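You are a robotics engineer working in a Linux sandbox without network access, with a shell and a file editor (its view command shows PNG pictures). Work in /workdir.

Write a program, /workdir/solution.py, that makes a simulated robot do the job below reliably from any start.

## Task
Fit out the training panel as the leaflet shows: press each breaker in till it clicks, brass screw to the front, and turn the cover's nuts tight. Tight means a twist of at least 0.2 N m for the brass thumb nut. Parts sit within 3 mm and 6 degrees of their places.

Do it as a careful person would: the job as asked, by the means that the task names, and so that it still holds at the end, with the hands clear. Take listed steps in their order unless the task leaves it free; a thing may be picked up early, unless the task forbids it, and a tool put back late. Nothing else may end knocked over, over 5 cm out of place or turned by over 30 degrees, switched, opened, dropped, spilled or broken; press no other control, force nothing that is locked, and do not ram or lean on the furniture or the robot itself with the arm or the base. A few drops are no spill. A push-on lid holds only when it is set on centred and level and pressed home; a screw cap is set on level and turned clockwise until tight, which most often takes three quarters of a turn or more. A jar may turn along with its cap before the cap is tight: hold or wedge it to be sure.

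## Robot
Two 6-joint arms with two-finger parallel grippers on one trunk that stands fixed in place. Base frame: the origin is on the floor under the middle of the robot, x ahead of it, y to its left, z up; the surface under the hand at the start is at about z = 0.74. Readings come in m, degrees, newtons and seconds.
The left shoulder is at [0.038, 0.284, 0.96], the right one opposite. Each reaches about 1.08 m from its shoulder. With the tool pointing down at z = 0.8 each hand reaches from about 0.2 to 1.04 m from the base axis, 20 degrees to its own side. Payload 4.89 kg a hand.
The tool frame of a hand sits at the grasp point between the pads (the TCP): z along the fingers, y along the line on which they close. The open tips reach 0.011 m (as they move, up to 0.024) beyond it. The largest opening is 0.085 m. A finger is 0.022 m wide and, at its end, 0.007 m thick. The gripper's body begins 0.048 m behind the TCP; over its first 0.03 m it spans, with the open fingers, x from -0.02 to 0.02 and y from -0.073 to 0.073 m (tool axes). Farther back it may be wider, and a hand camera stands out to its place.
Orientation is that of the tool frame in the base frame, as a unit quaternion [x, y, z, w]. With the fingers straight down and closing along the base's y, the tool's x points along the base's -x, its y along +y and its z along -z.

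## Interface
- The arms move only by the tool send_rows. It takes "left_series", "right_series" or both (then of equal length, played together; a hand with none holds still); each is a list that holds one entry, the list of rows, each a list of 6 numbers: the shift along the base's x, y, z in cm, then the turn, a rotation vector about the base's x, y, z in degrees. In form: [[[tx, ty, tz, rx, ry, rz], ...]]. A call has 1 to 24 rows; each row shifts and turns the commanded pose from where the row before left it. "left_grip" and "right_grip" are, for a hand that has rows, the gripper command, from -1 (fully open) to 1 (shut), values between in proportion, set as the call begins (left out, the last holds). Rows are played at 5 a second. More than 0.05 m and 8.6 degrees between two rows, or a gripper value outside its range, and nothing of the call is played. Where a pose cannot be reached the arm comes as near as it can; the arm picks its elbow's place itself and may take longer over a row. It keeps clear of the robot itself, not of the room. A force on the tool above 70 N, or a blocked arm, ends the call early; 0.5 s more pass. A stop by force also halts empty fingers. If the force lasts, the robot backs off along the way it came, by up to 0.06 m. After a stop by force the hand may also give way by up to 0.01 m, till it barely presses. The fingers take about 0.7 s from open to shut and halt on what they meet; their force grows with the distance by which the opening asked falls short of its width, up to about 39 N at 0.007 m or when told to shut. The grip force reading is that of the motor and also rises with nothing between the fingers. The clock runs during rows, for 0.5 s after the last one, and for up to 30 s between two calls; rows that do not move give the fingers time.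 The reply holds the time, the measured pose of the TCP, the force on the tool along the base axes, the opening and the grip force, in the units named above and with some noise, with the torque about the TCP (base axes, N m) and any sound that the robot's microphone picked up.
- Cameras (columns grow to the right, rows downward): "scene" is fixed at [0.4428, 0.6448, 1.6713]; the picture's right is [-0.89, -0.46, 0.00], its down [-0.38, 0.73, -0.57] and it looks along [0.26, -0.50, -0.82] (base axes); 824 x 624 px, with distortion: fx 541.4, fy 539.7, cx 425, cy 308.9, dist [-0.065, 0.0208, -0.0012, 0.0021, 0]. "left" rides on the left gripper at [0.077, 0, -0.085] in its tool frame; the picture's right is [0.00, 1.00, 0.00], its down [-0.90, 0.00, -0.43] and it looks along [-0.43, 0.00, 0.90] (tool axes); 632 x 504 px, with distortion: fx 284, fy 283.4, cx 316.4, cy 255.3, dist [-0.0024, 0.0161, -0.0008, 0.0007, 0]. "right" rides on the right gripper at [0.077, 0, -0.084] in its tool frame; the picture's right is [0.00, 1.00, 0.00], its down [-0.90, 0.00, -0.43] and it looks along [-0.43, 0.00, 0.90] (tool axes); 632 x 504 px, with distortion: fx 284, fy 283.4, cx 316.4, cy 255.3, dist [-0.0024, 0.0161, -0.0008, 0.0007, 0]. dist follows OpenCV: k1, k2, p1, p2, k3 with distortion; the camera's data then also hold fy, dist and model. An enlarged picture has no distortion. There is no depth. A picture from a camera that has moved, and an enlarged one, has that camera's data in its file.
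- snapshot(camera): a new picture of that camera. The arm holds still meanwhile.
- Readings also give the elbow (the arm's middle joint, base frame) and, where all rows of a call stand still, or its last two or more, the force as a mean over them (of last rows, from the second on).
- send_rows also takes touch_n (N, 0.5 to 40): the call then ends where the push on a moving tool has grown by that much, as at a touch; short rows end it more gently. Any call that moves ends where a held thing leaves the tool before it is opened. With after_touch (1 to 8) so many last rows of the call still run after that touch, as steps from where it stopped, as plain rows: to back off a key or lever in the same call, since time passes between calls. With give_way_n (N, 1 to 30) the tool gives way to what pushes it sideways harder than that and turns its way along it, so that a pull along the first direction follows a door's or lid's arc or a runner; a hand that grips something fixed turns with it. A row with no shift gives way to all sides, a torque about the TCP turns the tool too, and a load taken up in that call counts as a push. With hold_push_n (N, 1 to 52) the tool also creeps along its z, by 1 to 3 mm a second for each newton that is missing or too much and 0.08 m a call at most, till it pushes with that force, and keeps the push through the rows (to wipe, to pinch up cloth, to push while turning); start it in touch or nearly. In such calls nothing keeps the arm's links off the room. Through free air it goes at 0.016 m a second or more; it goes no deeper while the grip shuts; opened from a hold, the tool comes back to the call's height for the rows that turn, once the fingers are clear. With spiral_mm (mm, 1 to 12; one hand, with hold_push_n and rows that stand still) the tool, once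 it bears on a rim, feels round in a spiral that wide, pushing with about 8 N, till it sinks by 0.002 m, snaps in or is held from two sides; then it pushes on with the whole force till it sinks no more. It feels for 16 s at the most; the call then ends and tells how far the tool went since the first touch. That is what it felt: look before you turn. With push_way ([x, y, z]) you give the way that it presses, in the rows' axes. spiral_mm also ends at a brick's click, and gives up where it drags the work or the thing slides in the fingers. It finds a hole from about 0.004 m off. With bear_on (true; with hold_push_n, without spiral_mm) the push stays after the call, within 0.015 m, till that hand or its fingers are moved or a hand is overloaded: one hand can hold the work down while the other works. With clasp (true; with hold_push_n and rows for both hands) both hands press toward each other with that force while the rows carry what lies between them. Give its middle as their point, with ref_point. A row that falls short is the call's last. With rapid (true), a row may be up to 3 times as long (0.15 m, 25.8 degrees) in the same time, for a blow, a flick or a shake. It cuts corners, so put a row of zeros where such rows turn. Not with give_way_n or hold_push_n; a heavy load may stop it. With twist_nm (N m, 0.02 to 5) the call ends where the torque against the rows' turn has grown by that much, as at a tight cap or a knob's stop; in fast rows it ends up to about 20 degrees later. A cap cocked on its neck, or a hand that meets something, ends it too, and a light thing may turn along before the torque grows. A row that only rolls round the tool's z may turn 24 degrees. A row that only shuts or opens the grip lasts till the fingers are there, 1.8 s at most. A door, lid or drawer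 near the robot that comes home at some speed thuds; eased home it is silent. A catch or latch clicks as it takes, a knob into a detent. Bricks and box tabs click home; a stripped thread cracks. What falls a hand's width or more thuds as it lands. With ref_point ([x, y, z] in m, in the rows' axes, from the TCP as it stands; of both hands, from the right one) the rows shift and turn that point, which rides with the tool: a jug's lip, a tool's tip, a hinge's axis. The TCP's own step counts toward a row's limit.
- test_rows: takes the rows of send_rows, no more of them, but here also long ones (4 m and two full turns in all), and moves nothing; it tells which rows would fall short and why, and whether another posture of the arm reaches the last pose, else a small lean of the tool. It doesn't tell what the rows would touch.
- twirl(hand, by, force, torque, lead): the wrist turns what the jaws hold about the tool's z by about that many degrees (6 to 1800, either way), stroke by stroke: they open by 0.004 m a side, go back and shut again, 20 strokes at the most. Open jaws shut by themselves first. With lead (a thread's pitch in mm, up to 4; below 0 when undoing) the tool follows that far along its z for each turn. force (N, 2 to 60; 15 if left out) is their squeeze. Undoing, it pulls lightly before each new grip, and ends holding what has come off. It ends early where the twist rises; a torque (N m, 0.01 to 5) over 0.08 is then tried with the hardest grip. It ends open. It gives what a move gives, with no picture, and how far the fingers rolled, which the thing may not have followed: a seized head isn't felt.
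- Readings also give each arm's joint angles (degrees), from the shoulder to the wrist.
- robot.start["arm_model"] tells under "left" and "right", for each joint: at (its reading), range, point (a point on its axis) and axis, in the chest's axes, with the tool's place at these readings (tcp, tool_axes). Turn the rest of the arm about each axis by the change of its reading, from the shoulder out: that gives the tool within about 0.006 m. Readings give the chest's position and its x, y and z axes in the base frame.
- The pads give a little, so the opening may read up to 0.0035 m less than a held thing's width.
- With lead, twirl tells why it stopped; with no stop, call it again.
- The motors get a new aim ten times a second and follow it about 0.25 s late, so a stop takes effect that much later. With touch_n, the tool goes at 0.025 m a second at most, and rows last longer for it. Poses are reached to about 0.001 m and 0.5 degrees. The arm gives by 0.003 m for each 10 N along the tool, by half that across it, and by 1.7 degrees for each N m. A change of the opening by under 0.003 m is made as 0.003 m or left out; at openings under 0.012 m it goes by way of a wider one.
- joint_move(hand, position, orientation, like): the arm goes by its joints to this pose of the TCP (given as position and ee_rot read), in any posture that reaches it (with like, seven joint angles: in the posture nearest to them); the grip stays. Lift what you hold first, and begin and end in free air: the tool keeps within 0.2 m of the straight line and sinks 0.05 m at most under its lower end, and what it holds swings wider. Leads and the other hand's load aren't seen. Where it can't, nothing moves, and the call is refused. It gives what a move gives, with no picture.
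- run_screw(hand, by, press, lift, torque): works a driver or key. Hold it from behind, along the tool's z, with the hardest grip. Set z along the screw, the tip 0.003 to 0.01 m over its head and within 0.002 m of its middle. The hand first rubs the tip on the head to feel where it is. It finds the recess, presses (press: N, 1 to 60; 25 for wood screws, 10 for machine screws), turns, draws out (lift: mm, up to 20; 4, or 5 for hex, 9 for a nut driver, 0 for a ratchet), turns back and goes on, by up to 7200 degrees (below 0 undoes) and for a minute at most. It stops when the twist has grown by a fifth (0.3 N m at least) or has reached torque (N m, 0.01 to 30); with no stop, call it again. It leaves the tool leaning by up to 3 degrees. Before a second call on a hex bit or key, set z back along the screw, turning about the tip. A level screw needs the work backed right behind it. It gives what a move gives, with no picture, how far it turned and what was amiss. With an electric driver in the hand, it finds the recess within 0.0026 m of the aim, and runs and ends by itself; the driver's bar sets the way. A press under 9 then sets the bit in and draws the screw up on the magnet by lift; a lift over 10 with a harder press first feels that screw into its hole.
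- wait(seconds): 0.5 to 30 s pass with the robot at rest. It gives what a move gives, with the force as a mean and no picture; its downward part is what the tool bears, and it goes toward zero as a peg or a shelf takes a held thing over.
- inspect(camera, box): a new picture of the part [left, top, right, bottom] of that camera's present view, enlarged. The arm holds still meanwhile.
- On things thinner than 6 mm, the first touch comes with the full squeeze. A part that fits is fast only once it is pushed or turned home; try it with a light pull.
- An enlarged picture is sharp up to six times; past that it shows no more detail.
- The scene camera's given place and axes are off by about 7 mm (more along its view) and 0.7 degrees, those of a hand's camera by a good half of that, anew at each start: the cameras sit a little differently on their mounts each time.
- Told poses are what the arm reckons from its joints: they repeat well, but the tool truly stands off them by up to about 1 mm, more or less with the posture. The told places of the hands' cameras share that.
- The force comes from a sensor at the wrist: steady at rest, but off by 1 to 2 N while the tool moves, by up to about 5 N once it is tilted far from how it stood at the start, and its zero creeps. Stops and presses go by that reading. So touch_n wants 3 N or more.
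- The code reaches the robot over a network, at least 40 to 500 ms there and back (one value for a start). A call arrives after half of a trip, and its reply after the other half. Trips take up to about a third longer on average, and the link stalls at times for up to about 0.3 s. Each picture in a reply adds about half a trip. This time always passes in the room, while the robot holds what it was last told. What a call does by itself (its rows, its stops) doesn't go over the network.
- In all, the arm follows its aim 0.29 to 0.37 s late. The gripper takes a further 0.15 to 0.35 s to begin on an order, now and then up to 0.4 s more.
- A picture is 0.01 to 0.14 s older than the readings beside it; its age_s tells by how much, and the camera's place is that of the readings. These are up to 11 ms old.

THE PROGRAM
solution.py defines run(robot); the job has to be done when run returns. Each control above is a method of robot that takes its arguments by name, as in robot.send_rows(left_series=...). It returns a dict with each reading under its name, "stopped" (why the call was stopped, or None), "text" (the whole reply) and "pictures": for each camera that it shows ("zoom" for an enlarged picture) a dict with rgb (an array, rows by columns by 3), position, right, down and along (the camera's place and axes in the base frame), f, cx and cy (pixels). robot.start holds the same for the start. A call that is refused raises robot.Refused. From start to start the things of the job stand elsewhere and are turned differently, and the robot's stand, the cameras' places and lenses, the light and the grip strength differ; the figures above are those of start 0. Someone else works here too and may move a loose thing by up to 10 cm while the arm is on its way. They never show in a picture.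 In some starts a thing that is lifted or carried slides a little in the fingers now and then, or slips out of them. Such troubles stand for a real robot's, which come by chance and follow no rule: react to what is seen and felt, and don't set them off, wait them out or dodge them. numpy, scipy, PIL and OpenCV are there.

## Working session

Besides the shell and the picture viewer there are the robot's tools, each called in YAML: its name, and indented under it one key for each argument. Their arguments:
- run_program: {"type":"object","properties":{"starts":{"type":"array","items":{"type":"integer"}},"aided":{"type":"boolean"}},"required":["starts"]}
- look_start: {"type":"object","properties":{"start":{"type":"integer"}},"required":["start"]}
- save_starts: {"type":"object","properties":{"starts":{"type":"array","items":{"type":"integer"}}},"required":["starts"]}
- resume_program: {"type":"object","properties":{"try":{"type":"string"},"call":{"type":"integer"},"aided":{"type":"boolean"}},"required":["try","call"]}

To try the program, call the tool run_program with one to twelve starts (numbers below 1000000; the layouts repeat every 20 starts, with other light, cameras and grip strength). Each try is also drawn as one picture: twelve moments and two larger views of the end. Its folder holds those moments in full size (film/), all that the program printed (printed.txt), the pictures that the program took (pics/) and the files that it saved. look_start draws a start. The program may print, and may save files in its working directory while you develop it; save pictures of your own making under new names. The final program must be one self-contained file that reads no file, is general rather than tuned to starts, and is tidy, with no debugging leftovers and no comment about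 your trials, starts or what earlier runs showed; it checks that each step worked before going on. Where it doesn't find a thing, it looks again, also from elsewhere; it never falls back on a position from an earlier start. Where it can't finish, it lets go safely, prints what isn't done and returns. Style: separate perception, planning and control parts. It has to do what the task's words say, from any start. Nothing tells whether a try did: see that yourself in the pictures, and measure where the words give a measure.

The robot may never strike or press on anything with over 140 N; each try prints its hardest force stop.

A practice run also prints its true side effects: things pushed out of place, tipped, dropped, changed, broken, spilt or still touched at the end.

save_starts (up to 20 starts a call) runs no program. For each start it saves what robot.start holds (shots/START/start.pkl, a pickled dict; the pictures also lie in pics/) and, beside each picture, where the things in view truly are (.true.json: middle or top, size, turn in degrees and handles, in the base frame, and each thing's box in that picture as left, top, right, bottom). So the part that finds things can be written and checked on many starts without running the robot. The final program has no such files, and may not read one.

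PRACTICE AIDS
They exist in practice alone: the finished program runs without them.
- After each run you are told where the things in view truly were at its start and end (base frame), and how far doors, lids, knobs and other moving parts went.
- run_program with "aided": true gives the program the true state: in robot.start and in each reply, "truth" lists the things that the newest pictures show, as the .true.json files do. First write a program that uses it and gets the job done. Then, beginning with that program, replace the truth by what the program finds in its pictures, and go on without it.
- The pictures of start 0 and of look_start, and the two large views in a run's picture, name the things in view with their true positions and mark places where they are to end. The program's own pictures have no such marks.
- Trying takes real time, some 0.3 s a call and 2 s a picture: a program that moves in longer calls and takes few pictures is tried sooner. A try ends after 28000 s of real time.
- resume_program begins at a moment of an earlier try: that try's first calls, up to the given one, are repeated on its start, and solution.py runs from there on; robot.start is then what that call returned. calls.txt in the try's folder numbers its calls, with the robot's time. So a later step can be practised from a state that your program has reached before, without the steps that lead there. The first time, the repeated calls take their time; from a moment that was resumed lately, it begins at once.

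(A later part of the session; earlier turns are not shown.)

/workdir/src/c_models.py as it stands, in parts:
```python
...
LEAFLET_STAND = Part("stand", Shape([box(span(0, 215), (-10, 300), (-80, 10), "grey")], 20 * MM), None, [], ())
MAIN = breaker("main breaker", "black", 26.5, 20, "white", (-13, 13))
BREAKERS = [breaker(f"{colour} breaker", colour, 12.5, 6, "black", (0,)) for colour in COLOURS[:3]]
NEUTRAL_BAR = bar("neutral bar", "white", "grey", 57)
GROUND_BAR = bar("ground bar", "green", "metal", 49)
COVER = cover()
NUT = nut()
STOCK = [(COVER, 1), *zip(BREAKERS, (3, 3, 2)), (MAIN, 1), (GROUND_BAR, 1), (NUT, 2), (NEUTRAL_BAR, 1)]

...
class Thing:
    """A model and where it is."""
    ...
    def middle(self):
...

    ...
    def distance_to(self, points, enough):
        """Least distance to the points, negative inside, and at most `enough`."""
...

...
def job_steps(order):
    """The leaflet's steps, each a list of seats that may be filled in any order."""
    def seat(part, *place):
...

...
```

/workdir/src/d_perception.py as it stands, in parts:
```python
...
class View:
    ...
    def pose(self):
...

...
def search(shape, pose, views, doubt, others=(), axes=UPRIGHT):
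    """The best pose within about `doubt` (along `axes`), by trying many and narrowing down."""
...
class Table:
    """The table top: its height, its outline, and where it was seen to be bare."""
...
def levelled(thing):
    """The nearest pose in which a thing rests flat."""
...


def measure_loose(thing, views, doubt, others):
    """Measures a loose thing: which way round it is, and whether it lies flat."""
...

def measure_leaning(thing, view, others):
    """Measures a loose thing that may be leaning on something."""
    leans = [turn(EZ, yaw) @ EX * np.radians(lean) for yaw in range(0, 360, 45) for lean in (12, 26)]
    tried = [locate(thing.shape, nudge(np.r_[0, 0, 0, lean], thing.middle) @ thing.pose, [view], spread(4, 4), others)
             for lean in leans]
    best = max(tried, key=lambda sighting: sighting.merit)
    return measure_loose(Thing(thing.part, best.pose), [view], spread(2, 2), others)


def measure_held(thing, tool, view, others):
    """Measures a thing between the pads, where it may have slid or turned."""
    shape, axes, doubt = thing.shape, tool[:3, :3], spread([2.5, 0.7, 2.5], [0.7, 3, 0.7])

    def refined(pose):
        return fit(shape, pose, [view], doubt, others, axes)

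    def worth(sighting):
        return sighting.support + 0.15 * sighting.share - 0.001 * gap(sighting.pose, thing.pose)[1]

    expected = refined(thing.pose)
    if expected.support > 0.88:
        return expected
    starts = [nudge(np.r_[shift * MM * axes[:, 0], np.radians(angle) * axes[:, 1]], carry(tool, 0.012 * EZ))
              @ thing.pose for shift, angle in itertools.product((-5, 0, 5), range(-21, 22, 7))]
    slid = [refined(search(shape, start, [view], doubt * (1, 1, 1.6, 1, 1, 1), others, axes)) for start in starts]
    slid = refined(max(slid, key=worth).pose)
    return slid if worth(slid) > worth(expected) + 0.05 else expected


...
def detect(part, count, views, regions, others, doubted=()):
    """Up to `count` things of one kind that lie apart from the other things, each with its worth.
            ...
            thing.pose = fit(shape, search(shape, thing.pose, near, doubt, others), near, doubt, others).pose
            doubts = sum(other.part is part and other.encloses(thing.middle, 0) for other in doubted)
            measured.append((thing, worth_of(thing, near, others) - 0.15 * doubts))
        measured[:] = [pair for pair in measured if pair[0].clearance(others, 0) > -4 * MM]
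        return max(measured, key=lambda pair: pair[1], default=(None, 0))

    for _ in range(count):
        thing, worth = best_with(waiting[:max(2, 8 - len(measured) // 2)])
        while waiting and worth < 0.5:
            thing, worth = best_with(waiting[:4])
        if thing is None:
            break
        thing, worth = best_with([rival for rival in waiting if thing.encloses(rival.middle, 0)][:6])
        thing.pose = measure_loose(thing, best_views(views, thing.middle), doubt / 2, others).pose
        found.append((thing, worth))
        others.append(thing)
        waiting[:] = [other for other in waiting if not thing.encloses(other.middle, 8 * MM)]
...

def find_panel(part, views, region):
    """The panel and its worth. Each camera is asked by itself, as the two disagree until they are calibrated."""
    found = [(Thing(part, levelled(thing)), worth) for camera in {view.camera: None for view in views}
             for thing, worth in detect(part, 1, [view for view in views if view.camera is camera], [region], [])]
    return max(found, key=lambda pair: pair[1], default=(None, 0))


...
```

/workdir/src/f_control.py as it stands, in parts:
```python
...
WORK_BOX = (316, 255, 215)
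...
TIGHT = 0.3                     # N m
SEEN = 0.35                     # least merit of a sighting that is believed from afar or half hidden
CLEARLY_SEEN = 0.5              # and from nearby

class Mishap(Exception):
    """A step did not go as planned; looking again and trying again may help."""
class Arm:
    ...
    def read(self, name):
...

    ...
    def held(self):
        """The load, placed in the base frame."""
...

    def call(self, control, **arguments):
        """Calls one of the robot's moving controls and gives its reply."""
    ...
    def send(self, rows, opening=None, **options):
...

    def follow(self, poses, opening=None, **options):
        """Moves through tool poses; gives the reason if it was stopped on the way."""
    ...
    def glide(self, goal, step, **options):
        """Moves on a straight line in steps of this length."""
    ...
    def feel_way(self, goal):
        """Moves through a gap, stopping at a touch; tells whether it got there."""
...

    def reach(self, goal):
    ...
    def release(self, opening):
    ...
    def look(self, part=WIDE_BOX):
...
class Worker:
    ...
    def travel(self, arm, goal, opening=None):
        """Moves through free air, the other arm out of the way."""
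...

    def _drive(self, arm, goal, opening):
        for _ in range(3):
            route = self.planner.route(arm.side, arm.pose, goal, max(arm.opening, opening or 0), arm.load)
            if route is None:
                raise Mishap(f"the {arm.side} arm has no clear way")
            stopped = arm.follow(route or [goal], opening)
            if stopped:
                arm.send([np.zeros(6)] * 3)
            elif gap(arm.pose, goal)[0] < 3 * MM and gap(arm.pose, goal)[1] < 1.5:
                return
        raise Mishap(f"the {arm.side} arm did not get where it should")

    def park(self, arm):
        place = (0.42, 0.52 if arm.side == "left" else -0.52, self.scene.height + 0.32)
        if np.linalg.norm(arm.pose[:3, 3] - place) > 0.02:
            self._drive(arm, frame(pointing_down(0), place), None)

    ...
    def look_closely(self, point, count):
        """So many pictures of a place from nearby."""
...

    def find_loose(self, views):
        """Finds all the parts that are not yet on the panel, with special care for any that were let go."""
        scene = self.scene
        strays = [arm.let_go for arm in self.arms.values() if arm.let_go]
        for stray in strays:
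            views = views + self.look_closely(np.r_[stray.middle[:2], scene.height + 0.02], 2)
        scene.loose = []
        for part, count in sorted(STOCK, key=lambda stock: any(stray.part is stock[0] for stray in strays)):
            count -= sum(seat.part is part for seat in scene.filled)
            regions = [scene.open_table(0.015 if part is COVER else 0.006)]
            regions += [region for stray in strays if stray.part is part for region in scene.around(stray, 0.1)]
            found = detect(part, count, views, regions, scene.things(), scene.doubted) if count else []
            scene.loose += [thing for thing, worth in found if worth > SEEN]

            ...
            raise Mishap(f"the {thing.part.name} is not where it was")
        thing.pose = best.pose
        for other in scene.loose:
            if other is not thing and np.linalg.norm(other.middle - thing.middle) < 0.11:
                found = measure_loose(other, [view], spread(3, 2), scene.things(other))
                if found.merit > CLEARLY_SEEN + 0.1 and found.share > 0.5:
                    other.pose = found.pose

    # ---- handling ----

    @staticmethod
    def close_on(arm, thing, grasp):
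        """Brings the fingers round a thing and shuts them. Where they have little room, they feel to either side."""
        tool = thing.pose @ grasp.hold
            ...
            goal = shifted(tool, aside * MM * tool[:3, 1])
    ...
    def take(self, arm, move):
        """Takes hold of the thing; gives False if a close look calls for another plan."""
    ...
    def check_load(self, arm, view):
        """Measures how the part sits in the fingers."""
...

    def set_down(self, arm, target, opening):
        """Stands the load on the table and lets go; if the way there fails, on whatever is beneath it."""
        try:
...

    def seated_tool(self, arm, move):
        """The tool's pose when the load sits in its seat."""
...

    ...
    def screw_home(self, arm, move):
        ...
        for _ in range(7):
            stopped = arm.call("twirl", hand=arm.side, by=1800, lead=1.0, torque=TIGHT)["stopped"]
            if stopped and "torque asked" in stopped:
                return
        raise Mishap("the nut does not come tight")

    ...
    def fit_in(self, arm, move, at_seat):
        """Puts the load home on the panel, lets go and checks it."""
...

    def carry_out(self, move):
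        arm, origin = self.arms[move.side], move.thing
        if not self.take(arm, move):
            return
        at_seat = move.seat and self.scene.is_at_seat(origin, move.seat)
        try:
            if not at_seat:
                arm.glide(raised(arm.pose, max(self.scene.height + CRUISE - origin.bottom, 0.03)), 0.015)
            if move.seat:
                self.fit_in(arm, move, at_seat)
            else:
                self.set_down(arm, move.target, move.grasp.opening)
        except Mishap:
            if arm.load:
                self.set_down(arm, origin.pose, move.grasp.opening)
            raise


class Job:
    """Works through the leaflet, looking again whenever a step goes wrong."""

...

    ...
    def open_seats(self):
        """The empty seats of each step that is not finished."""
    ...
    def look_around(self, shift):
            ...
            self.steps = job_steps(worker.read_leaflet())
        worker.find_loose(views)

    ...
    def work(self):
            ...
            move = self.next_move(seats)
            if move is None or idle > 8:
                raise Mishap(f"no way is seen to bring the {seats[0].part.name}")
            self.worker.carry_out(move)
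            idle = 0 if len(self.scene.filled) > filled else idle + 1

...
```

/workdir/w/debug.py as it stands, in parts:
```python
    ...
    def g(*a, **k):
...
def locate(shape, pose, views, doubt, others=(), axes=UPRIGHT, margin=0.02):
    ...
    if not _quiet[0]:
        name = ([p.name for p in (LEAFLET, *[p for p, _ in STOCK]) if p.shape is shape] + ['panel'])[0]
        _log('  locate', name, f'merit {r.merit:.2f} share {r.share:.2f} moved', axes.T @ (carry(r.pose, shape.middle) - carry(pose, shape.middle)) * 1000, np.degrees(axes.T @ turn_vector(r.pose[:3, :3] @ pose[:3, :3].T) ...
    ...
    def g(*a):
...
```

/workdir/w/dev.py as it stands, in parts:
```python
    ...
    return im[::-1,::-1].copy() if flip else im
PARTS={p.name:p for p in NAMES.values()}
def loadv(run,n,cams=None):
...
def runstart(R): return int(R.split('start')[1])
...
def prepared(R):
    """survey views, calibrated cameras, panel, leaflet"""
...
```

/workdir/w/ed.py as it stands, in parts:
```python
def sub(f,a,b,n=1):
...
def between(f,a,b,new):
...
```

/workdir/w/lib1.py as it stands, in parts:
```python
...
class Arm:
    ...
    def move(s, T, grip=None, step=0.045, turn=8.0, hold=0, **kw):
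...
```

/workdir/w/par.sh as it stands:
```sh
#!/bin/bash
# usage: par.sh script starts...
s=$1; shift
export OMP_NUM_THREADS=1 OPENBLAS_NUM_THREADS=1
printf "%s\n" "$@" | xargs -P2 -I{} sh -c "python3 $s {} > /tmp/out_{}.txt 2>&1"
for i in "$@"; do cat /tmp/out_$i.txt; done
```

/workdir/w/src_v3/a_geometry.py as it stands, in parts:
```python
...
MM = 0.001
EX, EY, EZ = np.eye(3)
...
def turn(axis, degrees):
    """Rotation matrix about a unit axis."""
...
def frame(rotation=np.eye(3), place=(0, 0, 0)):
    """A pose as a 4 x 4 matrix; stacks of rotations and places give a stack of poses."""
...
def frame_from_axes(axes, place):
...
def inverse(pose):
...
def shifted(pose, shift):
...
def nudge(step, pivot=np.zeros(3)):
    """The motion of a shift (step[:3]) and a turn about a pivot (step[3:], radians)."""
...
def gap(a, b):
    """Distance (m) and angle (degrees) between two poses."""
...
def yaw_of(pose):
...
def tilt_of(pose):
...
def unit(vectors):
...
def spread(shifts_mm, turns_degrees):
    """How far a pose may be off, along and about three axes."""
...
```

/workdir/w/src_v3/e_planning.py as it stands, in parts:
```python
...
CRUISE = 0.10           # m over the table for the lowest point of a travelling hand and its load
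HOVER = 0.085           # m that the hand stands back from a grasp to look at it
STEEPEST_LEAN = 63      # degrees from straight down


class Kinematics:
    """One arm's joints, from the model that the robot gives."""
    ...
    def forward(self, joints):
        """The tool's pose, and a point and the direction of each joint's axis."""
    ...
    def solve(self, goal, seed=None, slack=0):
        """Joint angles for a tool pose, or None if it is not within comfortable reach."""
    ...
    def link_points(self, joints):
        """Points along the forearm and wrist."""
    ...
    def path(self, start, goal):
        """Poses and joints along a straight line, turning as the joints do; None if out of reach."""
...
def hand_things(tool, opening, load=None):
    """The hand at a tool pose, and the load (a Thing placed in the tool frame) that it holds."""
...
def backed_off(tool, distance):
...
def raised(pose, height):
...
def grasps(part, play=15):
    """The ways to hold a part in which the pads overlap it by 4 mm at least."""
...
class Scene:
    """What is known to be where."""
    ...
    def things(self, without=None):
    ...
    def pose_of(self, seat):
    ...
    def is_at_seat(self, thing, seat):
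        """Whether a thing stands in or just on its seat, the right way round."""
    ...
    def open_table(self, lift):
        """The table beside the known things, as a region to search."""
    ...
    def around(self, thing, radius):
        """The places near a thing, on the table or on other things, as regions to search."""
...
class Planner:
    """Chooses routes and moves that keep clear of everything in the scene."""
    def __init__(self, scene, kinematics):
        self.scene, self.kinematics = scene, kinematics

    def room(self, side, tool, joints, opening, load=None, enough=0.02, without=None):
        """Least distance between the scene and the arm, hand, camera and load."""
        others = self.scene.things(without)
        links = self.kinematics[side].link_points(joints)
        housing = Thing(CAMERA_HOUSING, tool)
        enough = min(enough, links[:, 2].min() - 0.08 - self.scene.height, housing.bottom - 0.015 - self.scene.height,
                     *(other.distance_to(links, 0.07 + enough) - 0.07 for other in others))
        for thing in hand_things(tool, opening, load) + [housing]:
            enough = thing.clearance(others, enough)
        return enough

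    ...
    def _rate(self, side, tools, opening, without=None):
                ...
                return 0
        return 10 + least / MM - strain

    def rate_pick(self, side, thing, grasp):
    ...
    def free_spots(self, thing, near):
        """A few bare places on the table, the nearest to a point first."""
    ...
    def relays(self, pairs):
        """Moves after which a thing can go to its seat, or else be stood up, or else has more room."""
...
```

```bash
cd /workdir/w; grep -n "" ../runs/012_start24/calls.txt | sed -n '204,209p' | cut -c1-300; cat > t31.py <<'E'
from dev import *
def kin(s):
    st=pickle.load(open(f'/workdir/shots/{s%20}/start.pkl','rb')); chest=frame_from_axes(st['chest axes'],st['chest position'])
    return {s:Kinematics(st['arm_model'][s],chest) for s in('left','right')}
if __name__=='__main__':
    K=kin(24); v=loadv('012_start24',70); P=v.things[0]; g=[t for t in v.things if t.part is GROUND_BAR][0]
    sc=Scene(); sc.panel,sc.leaflet,*sc.loose=v.things; S,*_=prepared('012_start24'); sc.table=Table(S,0.74); pl=Planner(sc,K)
    g.pose=levelled(g); seat=job_steps(BREAKERS*3)[0][1]
    m=next(filter(None,pl.relays([(g,seat)]))); print(m.side,m.target[:3,3])
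    tool=raised(m.target@m.grasp.hold,0.1); j=K[m.side].solve(tool); print(tool,j); print(K[m.side].forward(j)[1]); print(K[m.side].link_points(j)[-4:])
    v=loadv('012_start20',51); g=[t for t in v.things if t.part is MAIN][0]; K=kin(20)
    p=raised(g.pose@[q for q in grasps(MAIN) if q.fitting and abs(yaw_of(g.pose@q.hold@inverse(v.tool)))<20][0].hold,0.075)@frame(turn(EX,21.2)@turn(EY,16.6/3))
    print(K['right'].solve(p,slack=50),K['right'].solve(v.tool))
    st=pickle.load(open(f'/workdir/shots/0/start.pkl','rb')); print(st['arm_model']['right']['range'])
E
python3 t31.py
```

```text
204:204 543.3 s send_rows
205:205 544.6 s send_rows
206:206 546.0 s send_rows
207:207 551.5 s send_rows
208:208 557.0 s send_rows
209:209 560.2 s send_rows
right [0.44 0.16 0.74]
[[ 0.433 -0.5    0.75   0.428]
 [-0.25  -0.866 -0.433  0.167]
 [ 0.866  0.    -0.5    0.874]
 [ 0.     0.     0.     1.   ]] [ 64.111  45.47   84.239 122.629 149.746 -81.815]
[[ 0.06  -0.42   0.96 ]
 [-0.064 -0.36   0.96 ]
 [ 0.186 -0.144  1.258]
 [ 0.318  0.127  1.008]
 [ 0.203  0.182  1.008]
 [ 0.322  0.228  0.945]]
[[0.318 0.127 1.008]
 [0.203 0.182 1.008]
 [0.247 0.272 0.995]
 [0.293 0.245 0.964]]
None [  9.677  52.622  48.329 100.879  89.906  98.211]
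[[-170.0, 170.0], [-95.0, 112.0], [0.0, 0.0], [2.0, 164.0], [-66.0, 273.0], [-170.0, 170.0], [-175.0, 175.0]]
```

```bash
cd /workdir/w; cat > t32.py <<'E'
from t31 import *
out=[]
for R in [r for r in open('calibrated.txt').read().split() if not r.startswith('008')]:
    K=kin(runstart(R))
    for f in glob.glob(f'/workdir/runs/{R}/v*.pkl'):
        d=pickle.load(open(f,'rb')); j=K[d['side']].solve(d['tool'],slack=30)
        if j is None: print('none',f); continue
        p=K[d['side']].link_points(j); near=np.clip(p,(0,-0.45,0),(0,0.45,1.0)); dist=np.linalg.norm(p-near,axis=1)
        out.append((dist.min().round(3),R,d['side'],p[dist.argmin()].round(2),d['tool'][:3,3].round(2)))
out.sort(key=lambda o:o[0])
for o in out[:14]: print(o)
E
python3 t32.py
```

```text
(np.float64(0.201), '010_start2', 'right', array([ 0.2 , -0.19,  1.  ]), array([ 0.43, -0.23,  0.87]))
(np.float64(0.271), '011_start30', 'right', array([ 0.27, -0.18,  0.97]), array([ 0.48, -0.07,  0.87]))
(np.float64(0.272), '011_start30', 'right', array([ 0.27, -0.18,  0.97]), array([ 0.49, -0.07,  0.87]))
(np.float64(0.284), '011_start35', 'right', array([ 0.28, -0.24,  0.97]), array([ 0.51, -0.15,  0.87]))
(np.float64(0.292), '012_start24', 'right', array([0.29, 0.25, 1.02]), array([0.43, 0.13, 0.83]))
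(np.float64(0.302), '012_start23', 'right', array([ 0.26, -0.1 ,  1.16]), array([0.49, 0.16, 0.83]))
(np.float64(0.302), '012_start25', 'left', array([0.29, 0.41, 1.08]), array([0.52, 0.23, 0.85]))
(np.float64(0.308), '011_start26', 'right', array([ 0.31, -0.23,  0.97]), array([ 0.53, -0.13,  0.87]))
(np.float64(0.314), '010_start2', 'right', array([ 0.31, -0.22,  0.94]), array([ 0.53, -0.32,  0.83]))
(np.float64(0.315), '011_start21', 'right', array([ 0.31, -0.15,  0.97]), array([ 0.53, -0.03,  0.87]))
(np.float64(0.315), '011_start21', 'right', array([ 0.31, -0.14,  0.97]), array([ 0.53, -0.03,  0.87]))
(np.float64(0.321), '012_start24', 'right', array([0.32, 0.11, 1.  ]), array([0.48, 0.23, 0.83]))
(np.float64(0.323), '010_start2', 'right', array([ 0.32, -0.23,  0.96]), array([ 0.53, -0.33,  0.84]))
(np.float64(0.323), '012_start25', 'left', array([0.25, 0.37, 1.21]), array([0.44, 0.24, 0.86]))
```

```bash
cd /workdir/w; cat > /tmp/e.py <<'E'
import sys; sys.path.insert(0,'/workdir/w')
from ed import *
between('d','def measure_leaning(','def measure_held','''def measure_leaning(thing, view, others):
    """Measures a loose thing that may be leaning on something."""
    leans = [0 * EX] + [turn(EZ, yaw) @ EX * np.radians(lean) for yaw in range(0, 360, 45) for lean in (12, 26)]
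    tried = [locate(thing.shape, nudge(np.r_[0, 0, 0, lean], thing.middle) @ thing.pose, [view], spread(4, 4), others)
             for lean in leans]
    best = max(tried, key=lambda sighting: sighting.merit)
    return measure_loose(Thing(thing.part, best.pose), [view], spread(2, 2), others)


''')
sub('d','''def find_panel(''','''def measure_nearby(thing, view, regions, others):
    """A loose thing's pose and its worth from a close look; it may have been moved within the regions."""
    def worth(sighting):
        return sighting.merit * min(1, sighting.share / 0.3)

    best = measure_loose(thing, [view], spread(4, 3), others)
    if worth(best) < 0.7:
        guesses = [thing] + [guess for guess, _ in detect(thing.part, 1, [view], regions, others)]
        rival = max((measure_leaning(guess, view, others) for guess in guesses), key=worth)
        best = rival if worth(rival) > worth(best) + 0.05 else best
    return best.pose, worth(best)


def find_panel(''')
sub('d','while waiting and worth < 0.5:','while waiting and worth < 0.55:')
sub('c','STOCK = [(COVER, 1), *zip(BREAKERS, (3, 3, 2)), (MAIN, 1), (GROUND_BAR, 1), (NUT, 2), (NEUTRAL_BAR, 1)]','PARTS = [COVER, *BREAKERS, MAIN, GROUND_BAR, NUT, NEUTRAL_BAR]      # the easiest to tell apart first')
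between('f','    def find_loose(','    # ---- handling','''    def find_loose(self, views, seats):
        """Finds the parts for these seats, with special care for any that were let go."""
        scene = self.scene
        strays = [arm.let_go for arm in self.arms.values() if arm.let_go]
        for stray in strays:
            views = views + self.look_closely(np.r_[stray.middle[:2], scene.height + 0.02], 2)
        scene.loose = []
        stand = Thing(LEAFLET_STAND, scene.leaflet.pose)
        for part in sorted(PARTS, key=lambda part: any(stray.part is part for stray in strays)):
            count = sum(seat.part is part for seat in seats)
            regions = [scene.open_table(0.015 if part is COVER else 0.006)]
            regions += [region for stray in strays if stray.part is part for region in scene.around(stray, 0.1)]
            found = detect(part, count, views, regions, [*scene.things(), stand], scene.doubted) if count else []
            scene.loose += [thing for thing, worth in found if worth > GUESSED]

    def measure(self, thing, view):
        """Measures a loose thing and its neighbours in a picture from nearby."""
        scene = self.scene
        pose, worth = measure_nearby(thing, view, scene.around(thing, 0.11), scene.things(thing))
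        if worth < CLEARLY_SEEN:
            scene.doubted.append(thing)
            raise Mishap(f"the {thing.part.name} is not where it was")
        thing.pose = pose
        for other in scene.loose:
            if other is not thing and np.linalg.norm(other.middle - thing.middle) < 0.11:
                found = measure_loose(other, [view], spread(3, 2), scene.things(other))
                if found.merit > CLEARLY_SEEN + 0.1 and found.share > 0.5:
                    other.pose = found.pose

''')
sub('f','''SEEN = 0.35                     # least merit of a sighting that is believed from afar or half hidden
CLEARLY_SEEN = 0.5              # and from nearby''','''GUESSED = 0.2                   # least merit of a sighting that deserves a close look,
SEEN = 0.35                     # of one that is believed where it was expected,
CLEARLY_SEEN = 0.5              # and of one that is believed anywhere''')
sub('f','worker.find_loose(views)','worker.find_loose(views, sum(self.open_seats(), []))')
between('f','    def _drive(','    def park(','''    def _drive(self, arm, goal, opening):
        for _ in range(4):
            route = self.planner.route(arm.side, arm.pose, goal, max(arm.opening, opening or 0), arm.load)
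            if route is None:
                arm.feel_way(self.planner.drawn_in(arm.side, arm.pose))
            elif arm.follow(route or [goal], opening):
                arm.send([np.zeros(6)] * 3)
            elif gap(arm.pose, goal)[0] < 3 * MM and gap(arm.pose, goal)[1] < 1.5:
                return
        raise Mishap(f"the {arm.side} arm did not get where it should")

''')
between('f','    def set_down(','    def seated_tool','''    def let_down(self, arm, opening):
        """Lowers the load onto whatever is beneath it, and lets go once that bears it."""
        if not arm.glide(raised(arm.pose, self.scene.height - arm.held.bottom - 0.012), 2 * MM, touch_n=5):
            raise Mishap(f"the {arm.load.part.name} finds nothing to stand on")
        arm.release(opening)
        self.scene.loose.append(arm.let_go)
        arm.glide(backed_off(arm.pose, HOVER), 0.01)

    def set_down(self, arm, target, opening):
        """Stands the load on the table and lets go."""
        self.travel(arm, raised(target @ inverse(arm.load.pose), CRUISE))
        with contextlib.suppress(Mishap):
            self.check_load(arm, arm.look(WORK_BOX))
        tool = target @ inverse(arm.load.pose)
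        arm.glide(raised(tool, CRUISE - 0.015), 0.01)
        arm.reach(raised(tool, 0.012))
        self.let_down(arm, opening)

    def put_back(self, arm, move):
        """Frees the hand after a mishap: the load goes back to its place, or else onto a bare patch."""
        thing = move.thing
        spots = self.planner.free_spots(thing, thing.middle)
        for target in (thing.pose, *(shifted(thing.pose, (spot - thing.middle) * (1, 1, 0)) for spot in spots)):
            with contextlib.suppress(Mishap):
                if arm.load and self.planner.kinematics[arm.side].solve(target @ move.grasp.hold) is not None:
                    self.set_down(arm, target, move.grasp.opening)
        if arm.load:
            self.let_down(arm, move.grasp.opening)

''')
sub('f','''            stopped = arm.call("twirl", hand=arm.side, by=1800, lead=1.0, torque=TIGHT)["stopped"]
            if stopped and "torque asked" in stopped:
                return
''','''            stopped = arm.call("twirl", hand=arm.side, by=1800, lead=1.0, torque=TIGHT)["stopped"] or ""
            if "torque asked" in stopped:
                return
            if "nothing" in stopped:
                break
''')
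between('f','    def carry_out(','class Job','''    def carry_out(self, move):
        arm, origin = self.arms[move.side], move.thing
        try:
            if not self.take(arm, move):
                return
            at_seat = move.seat and self.scene.is_at_seat(origin, move.seat)
            if not at_seat:
                arm.glide(raised(arm.pose, max(self.scene.height + CRUISE - origin.bottom, 0.03)), 0.015)
            if move.seat:
                self.fit_in(arm, move, at_seat)
            else:
                self.set_down(arm, move.target, move.grasp.opening)
        except Mishap:
            self.planner.note_failure(move)
            if arm.load:
                self.put_back(arm, move)
            raise


''')
sub('f','''            if move is None or idle > 8:
                raise''','''            if move is None or idle > 8:
                self.scene.doubted += [thing for thing in self.scene.loose if thing.part is seats[0].part]
                raise''')
sub('e','''        self.scene, self.kinematics = scene, kinematics
''','''        self.scene, self.kinematics = scene, kinematics
        self.failed = []        # arms and tool poses of moves that went wrong

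    def note_failure(self, move):
        """Makes the same grasp and placing less welcome next time."""
        target = self.scene.pose_of(move.seat) @ move.target if move.seat else move.target
        self.failed += [(move.side, pose @ move.grasp.hold) for pose in (move.thing.pose, target)]

    def drawn_in(self, side, tool):
        """A tool pose a little higher and nearer to the middle of the arm's range."""
        return shifted(tool, 0.03 * (EZ + unit((self.kinematics[side].tool - tool)[:3, 3] + MM * EZ)))
''')
between('e','''        enough = min(enough, links''','''        for thing in hand_things(tool, opening, load) + [housing]''','''        enough = min(enough, links[:, 2].min() - 0.08 - self.scene.height, housing.bottom - 0.015 - self.scene.height,
                     np.linalg.norm(links - np.clip(links, *TRUNK), axis=1).min() - 0.23,
                     *(other.distance_to(links, 0.07 + enough) - 0.07 for other in others))
''')
sub('e','''STEEPEST_LEAN = 63      # degrees from straight down
''','''STEEPEST_LEAN = 63      # degrees from straight down
TRUNK = ((0, -0.45, 0), (0, 0.45, 1.0))     # corners of the plane through the robot's trunk and shoulders
''')
sub('e','''        return 10 + least / MM - strain
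''','''        failures = sum(arm == side and np.less(gap(pose, tools[0]), (0.02, 10)).all() for arm, pose in self.failed)
        return (10 + least / MM - strain) / (1 + 0.5 * failures)
''')
sub('w/debug.py','*[p for p, _ in STOCK]','*PARTS')
sub('w/dev.py','PARTS={p.name','STOCK=list(zip(PARTS,(1,3,3,2,1,1,2,1)))\nPARTS={p.name')
E
python3 /tmp/e.py; cat > t33.py <<'E'
from dev import *
# close looks before picks
for R in sys.argv[1:]:
    S,cams,P,L=prepared(R); lines=open(f'/workdir/runs/{R}/log.txt').read().split('\n'); todo=[]; name=None
    for l in lines:
        if 'MOVE (' in l: name=l.split("'")[3]; mid=np.array(eval(re.search(r'array\((\[.*?\])',l).group(1)))*MM
        if ' view ' in l and name: todo.append((int(l.split()[-1]),name,mid)); name=None
    out=[]
    for n,name,mid in todo[:34]:
        v=loadv(R,n,cams); sc=Scene(); sc.panel,sc.leaflet,*sc.loose=v.things; sc.table=Table(S,P.pose[2,3])
        c=[t for t in sc.loose if t.part.name==name]
        if not c: continue
        th=min(c,key=lambda t:np.linalg.norm(t.middle-mid)); t0=time.time()
        pose,w=measure_nearby(th,v,sc.around(th,0.11),sc.things(th)); q=Thing(th.part,pose)
        out.append(f'{n}:{name[:4]} {w*100:.0f} d{np.linalg.norm(q.middle-th.middle)*1000:.0f} t{tilt_of(pose):.0f} z{(q.bottom-sc.height)*1000:.0f}'+('*' if time.time()-t0>2.5 else ''))
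    print(R,' | '.join(out))
E
time ./par.sh t33.py 012_start23 012_start24 012_start25 012_start29 012_start34 009_start4 010_start8 010_start11
```

```text
012_start23 22:neut 77 d3 t0 z9 | 33:neut 75 d1 t0 z9 | 44:grou 67 d3 t0 z9* | 54:grou 67 d2 t0 z9* | 58:main 78 d6 t90 z7 | 60:main 76 d3 t0 z-1 | 71:main 78 d2 t0 z-2 | 75:red  87 d4 t0 z7 | 86:red  78 d4 t0 z7 | 90:blue 78 d3 t0 z7 | 102:blue 78 d4 t0 z7 | 106:cove 93 d2 t0 z18 | 116:cove 95 d1 t0 z18 | 120:thum 89 d3 t0 z7 | 131:thum 89 d3 t0 z7 | 135:thum 82 d1 t180 z8 | 137:thum 90 d1 t90 z-2 | 139:thum 78 d4 t0 z0 | 152:thum 76 d3 t0 z-9 | 178:thum 88 d2 t0 z49 | 191:thum 84 d2 t0 z49 | 205:thum 82 d2 t0 z49 | 220:thum 81 d2 t0 z51 | 247:thum 81 d2 t0 z51 | 273:thum 89 d11 t180 z59 | 274:thum 76 d3 t0 z51 | 324:thum 88 d2 t0 z49
012_start24 22:neut 81 d2 t0 z-1 | 33:grou 85 d2 t14 z-2 | 43:neut 75 d2 t77 z-2 | 53:neut 76 d26 t77 z-2* | 64:grou 85 d1 t90 z-1 | 65:grou 87 d2 t90 z-2 | 67:grou 87 d3 t90 z-1 | 68:grou 83 d2 t90 z-1 | 70:grou 86 d3 t90 z-1 | 83:grou 88 d1 t90 z-1 | 85:grou 64 d3 t0 z0* | 98:neut 73 d3 t77 z-1* | 170:neut 65 d69 t100 z64* | 171:neut 73 d66 t90 z64* | 172:neut 65 d34 t84 z58* | 173:neut 50 d64 t96 z43* | 183:neut 84 d16 t74 z-0* | 193:neut 84 d12 t74 z-0* | 194:neut 75 d2 t79 z-2 | 195:neut 85 d17 t74 z-0* | 217:neut 55 d76 t98 z58*
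012_start25 49:neut 78 d1 t0 z9 | 59:neut 77 d1 t0 z8 | 63:grou 76 d4 t0 z-0 | 74:grou 67 d5 t105 z6* | 76:grou 87 d4 t90 z-1 | 77:grou 88 d2 t91 z-2 | 79:grou 87 d4 t90 z-1 | 80:grou 81 d2 t90 z0 | 82:grou 88 d5 t90 z-1 | 83:grou 87 d1 t90 z-1 | 85:grou 88 d3 t90 z-1 | 86:grou 84 d1 t92 z-2 | 88:grou 0 d0 t90 z2 | 98:grou 85 d1 t90 z-1 | 100:grou 86 d5 t90 z-1 | 101:grou 86 d1 t92 z-2 | 103:grou 88 d5 t90 z-1 | 104:grou 87 d1 t90 z-1 | 106:grou 89 d3 t90 z-1 | 108:grou 79 d2 t0 z-1 | 112:main 81 d2 t0 z8 | 122:main 82 d3 t0 z8 | 126:red  86 d3 t0 z8 | 136:red  81 d2 t0 z8 | 140:blue 66 d3 t0 z8* | 151:blue 79 d1 t0 z8 | 155:cove 92 d2 t0 z17 | 166:cove 92 d1 t0 z17 | 170:thum 91 d1 t0 z7 | 180:thum 91 d1 t0 z6 | 184:thum 88 d5 t90 z6* | 185:thum 88 d2 t90 z8 | 187:thum 80 d2 t0 z-2 | 197:thum 88 d2 t90 z0
012_start29 22:neut 84 d1 t0 z8 | 33:neut 86 d1 t0 z9 | 37:grou 73 d1 t0 z9 | 47:grou 76 d1 t0 z9 | 51:main 82 d4 t0 z7 | 61:main 78 d1 t0 z8 | 65:red  76 d1 t0 z8 | 76:red  74 d1 t0 z8 | 80:blue 76 d1 t0 z8 | 91:blue 73 d2 t0 z8 | 95:cove 94 d1 t0 z17 | 105:cove 94 d1 t0 z17 | 109:thum 86 d1 t0 z8 | 119:thum 90 d1 t0 z8 | 123:thum 90 d3 t0 z7 | 134:thum 91 d1 t0 z8
012_start34 22:neut 82 d1 t0 z9 | 33:neut 82 d1 t0 z8 | 37:grou 74 d1 t0 z8 | 47:grou 78 d1 t0 z8 | 51:main 68 d2 t0 z7* | 53:main 74 d2 t0 z-2 | 65:main 76 d1 t0 z-2 | 78:main 75 d1 t0 z-1 | 82:red  80 d2 t0 z7 | 93:red  80 d1 t0 z7 | 97:blue 59 d2 t0 z7* | 107:blue 66 d1 t0 z7* | 111:cove 94 d1 t0 z17 | 121:cove 94 d1 t0 z17 | 125:thum 92 d2 t0 z8 | 136:thum 92 d1 t0 z8 | 140:thum 92 d2 t0 z8 | 151:thum 91 d2 t0 z8 | 161:thum 92 d1 t0 z7
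009_start4 22:neut 79 d1 t0 z-1 | 31:grou 71 d2 t14 z-0
010_start8 22:neut 82 d2 t0 z9 | 26:grou 72 d2 t0 z-1 | 31:main 76 d2 t0 z8 | 35:red  88 d1 t0 z8 | 44:red  87 d1 t0 z8 | 48:blue 76 d1 t0 z7 | 52:yell 69 d1 t0 z7* | 56:blue 73 d1 t0 z7 | 60:red  84 d2 t0 z7 | 64:red  82 d0 t0 z7 | 68:yell 80 d1 t0 z7 | 72:blue 82 d1 t0 z7 | 76:cove 96 d2 t0 z17
010_start11 22:neut 87 d1 t0 z9 | 26:grou 81 d0 t0 z8 | 30:main 76 d1 t0 z7 | 32:main 71 d3 t0 z-3 | 36:red  73 d2 t0 z7 | 40:blue 75 d2 t0 z7 | 44:yell 57 d2 t0 z7* | 45:yell 86 d0 t0 z7 | 46:yell 71 d2 t0 z7 | 50:blue 63 d1 t0 z7* | 54:red  84 d1 t0 z7 | 58:red  76 d2 t0 z7 | 62:yell 83 d10 t0 z7 | 63:yell 71 d2 t0 z7 | 64:yell 87 d1 t0 z6 | 65:yell 74 d2 t0 z7 | 66:yell 85 d1 t0 z6 | 67:yell 77 d2 t0 z7 | 71:blue 67 d0 t0 z7* | 75:cove 94 d1 t0 z17
real	1m42.796s
user	3m1.560s
sys	0m1.386s
```

```bash
cd /workdir && ls && wc -l src/*.py w/debug.py w/drops.py
```

```text
pics
runs
shots
solution.py
src
start0
w
  100 src/a_geometry.py
  161 src/b_shape.py
  176 src/c_models.py
  506 src/d_perception.py
  340 src/e_planning.py
  533 src/f_control.py
   58 w/debug.py
   24 w/drops.py
 1898 total
```

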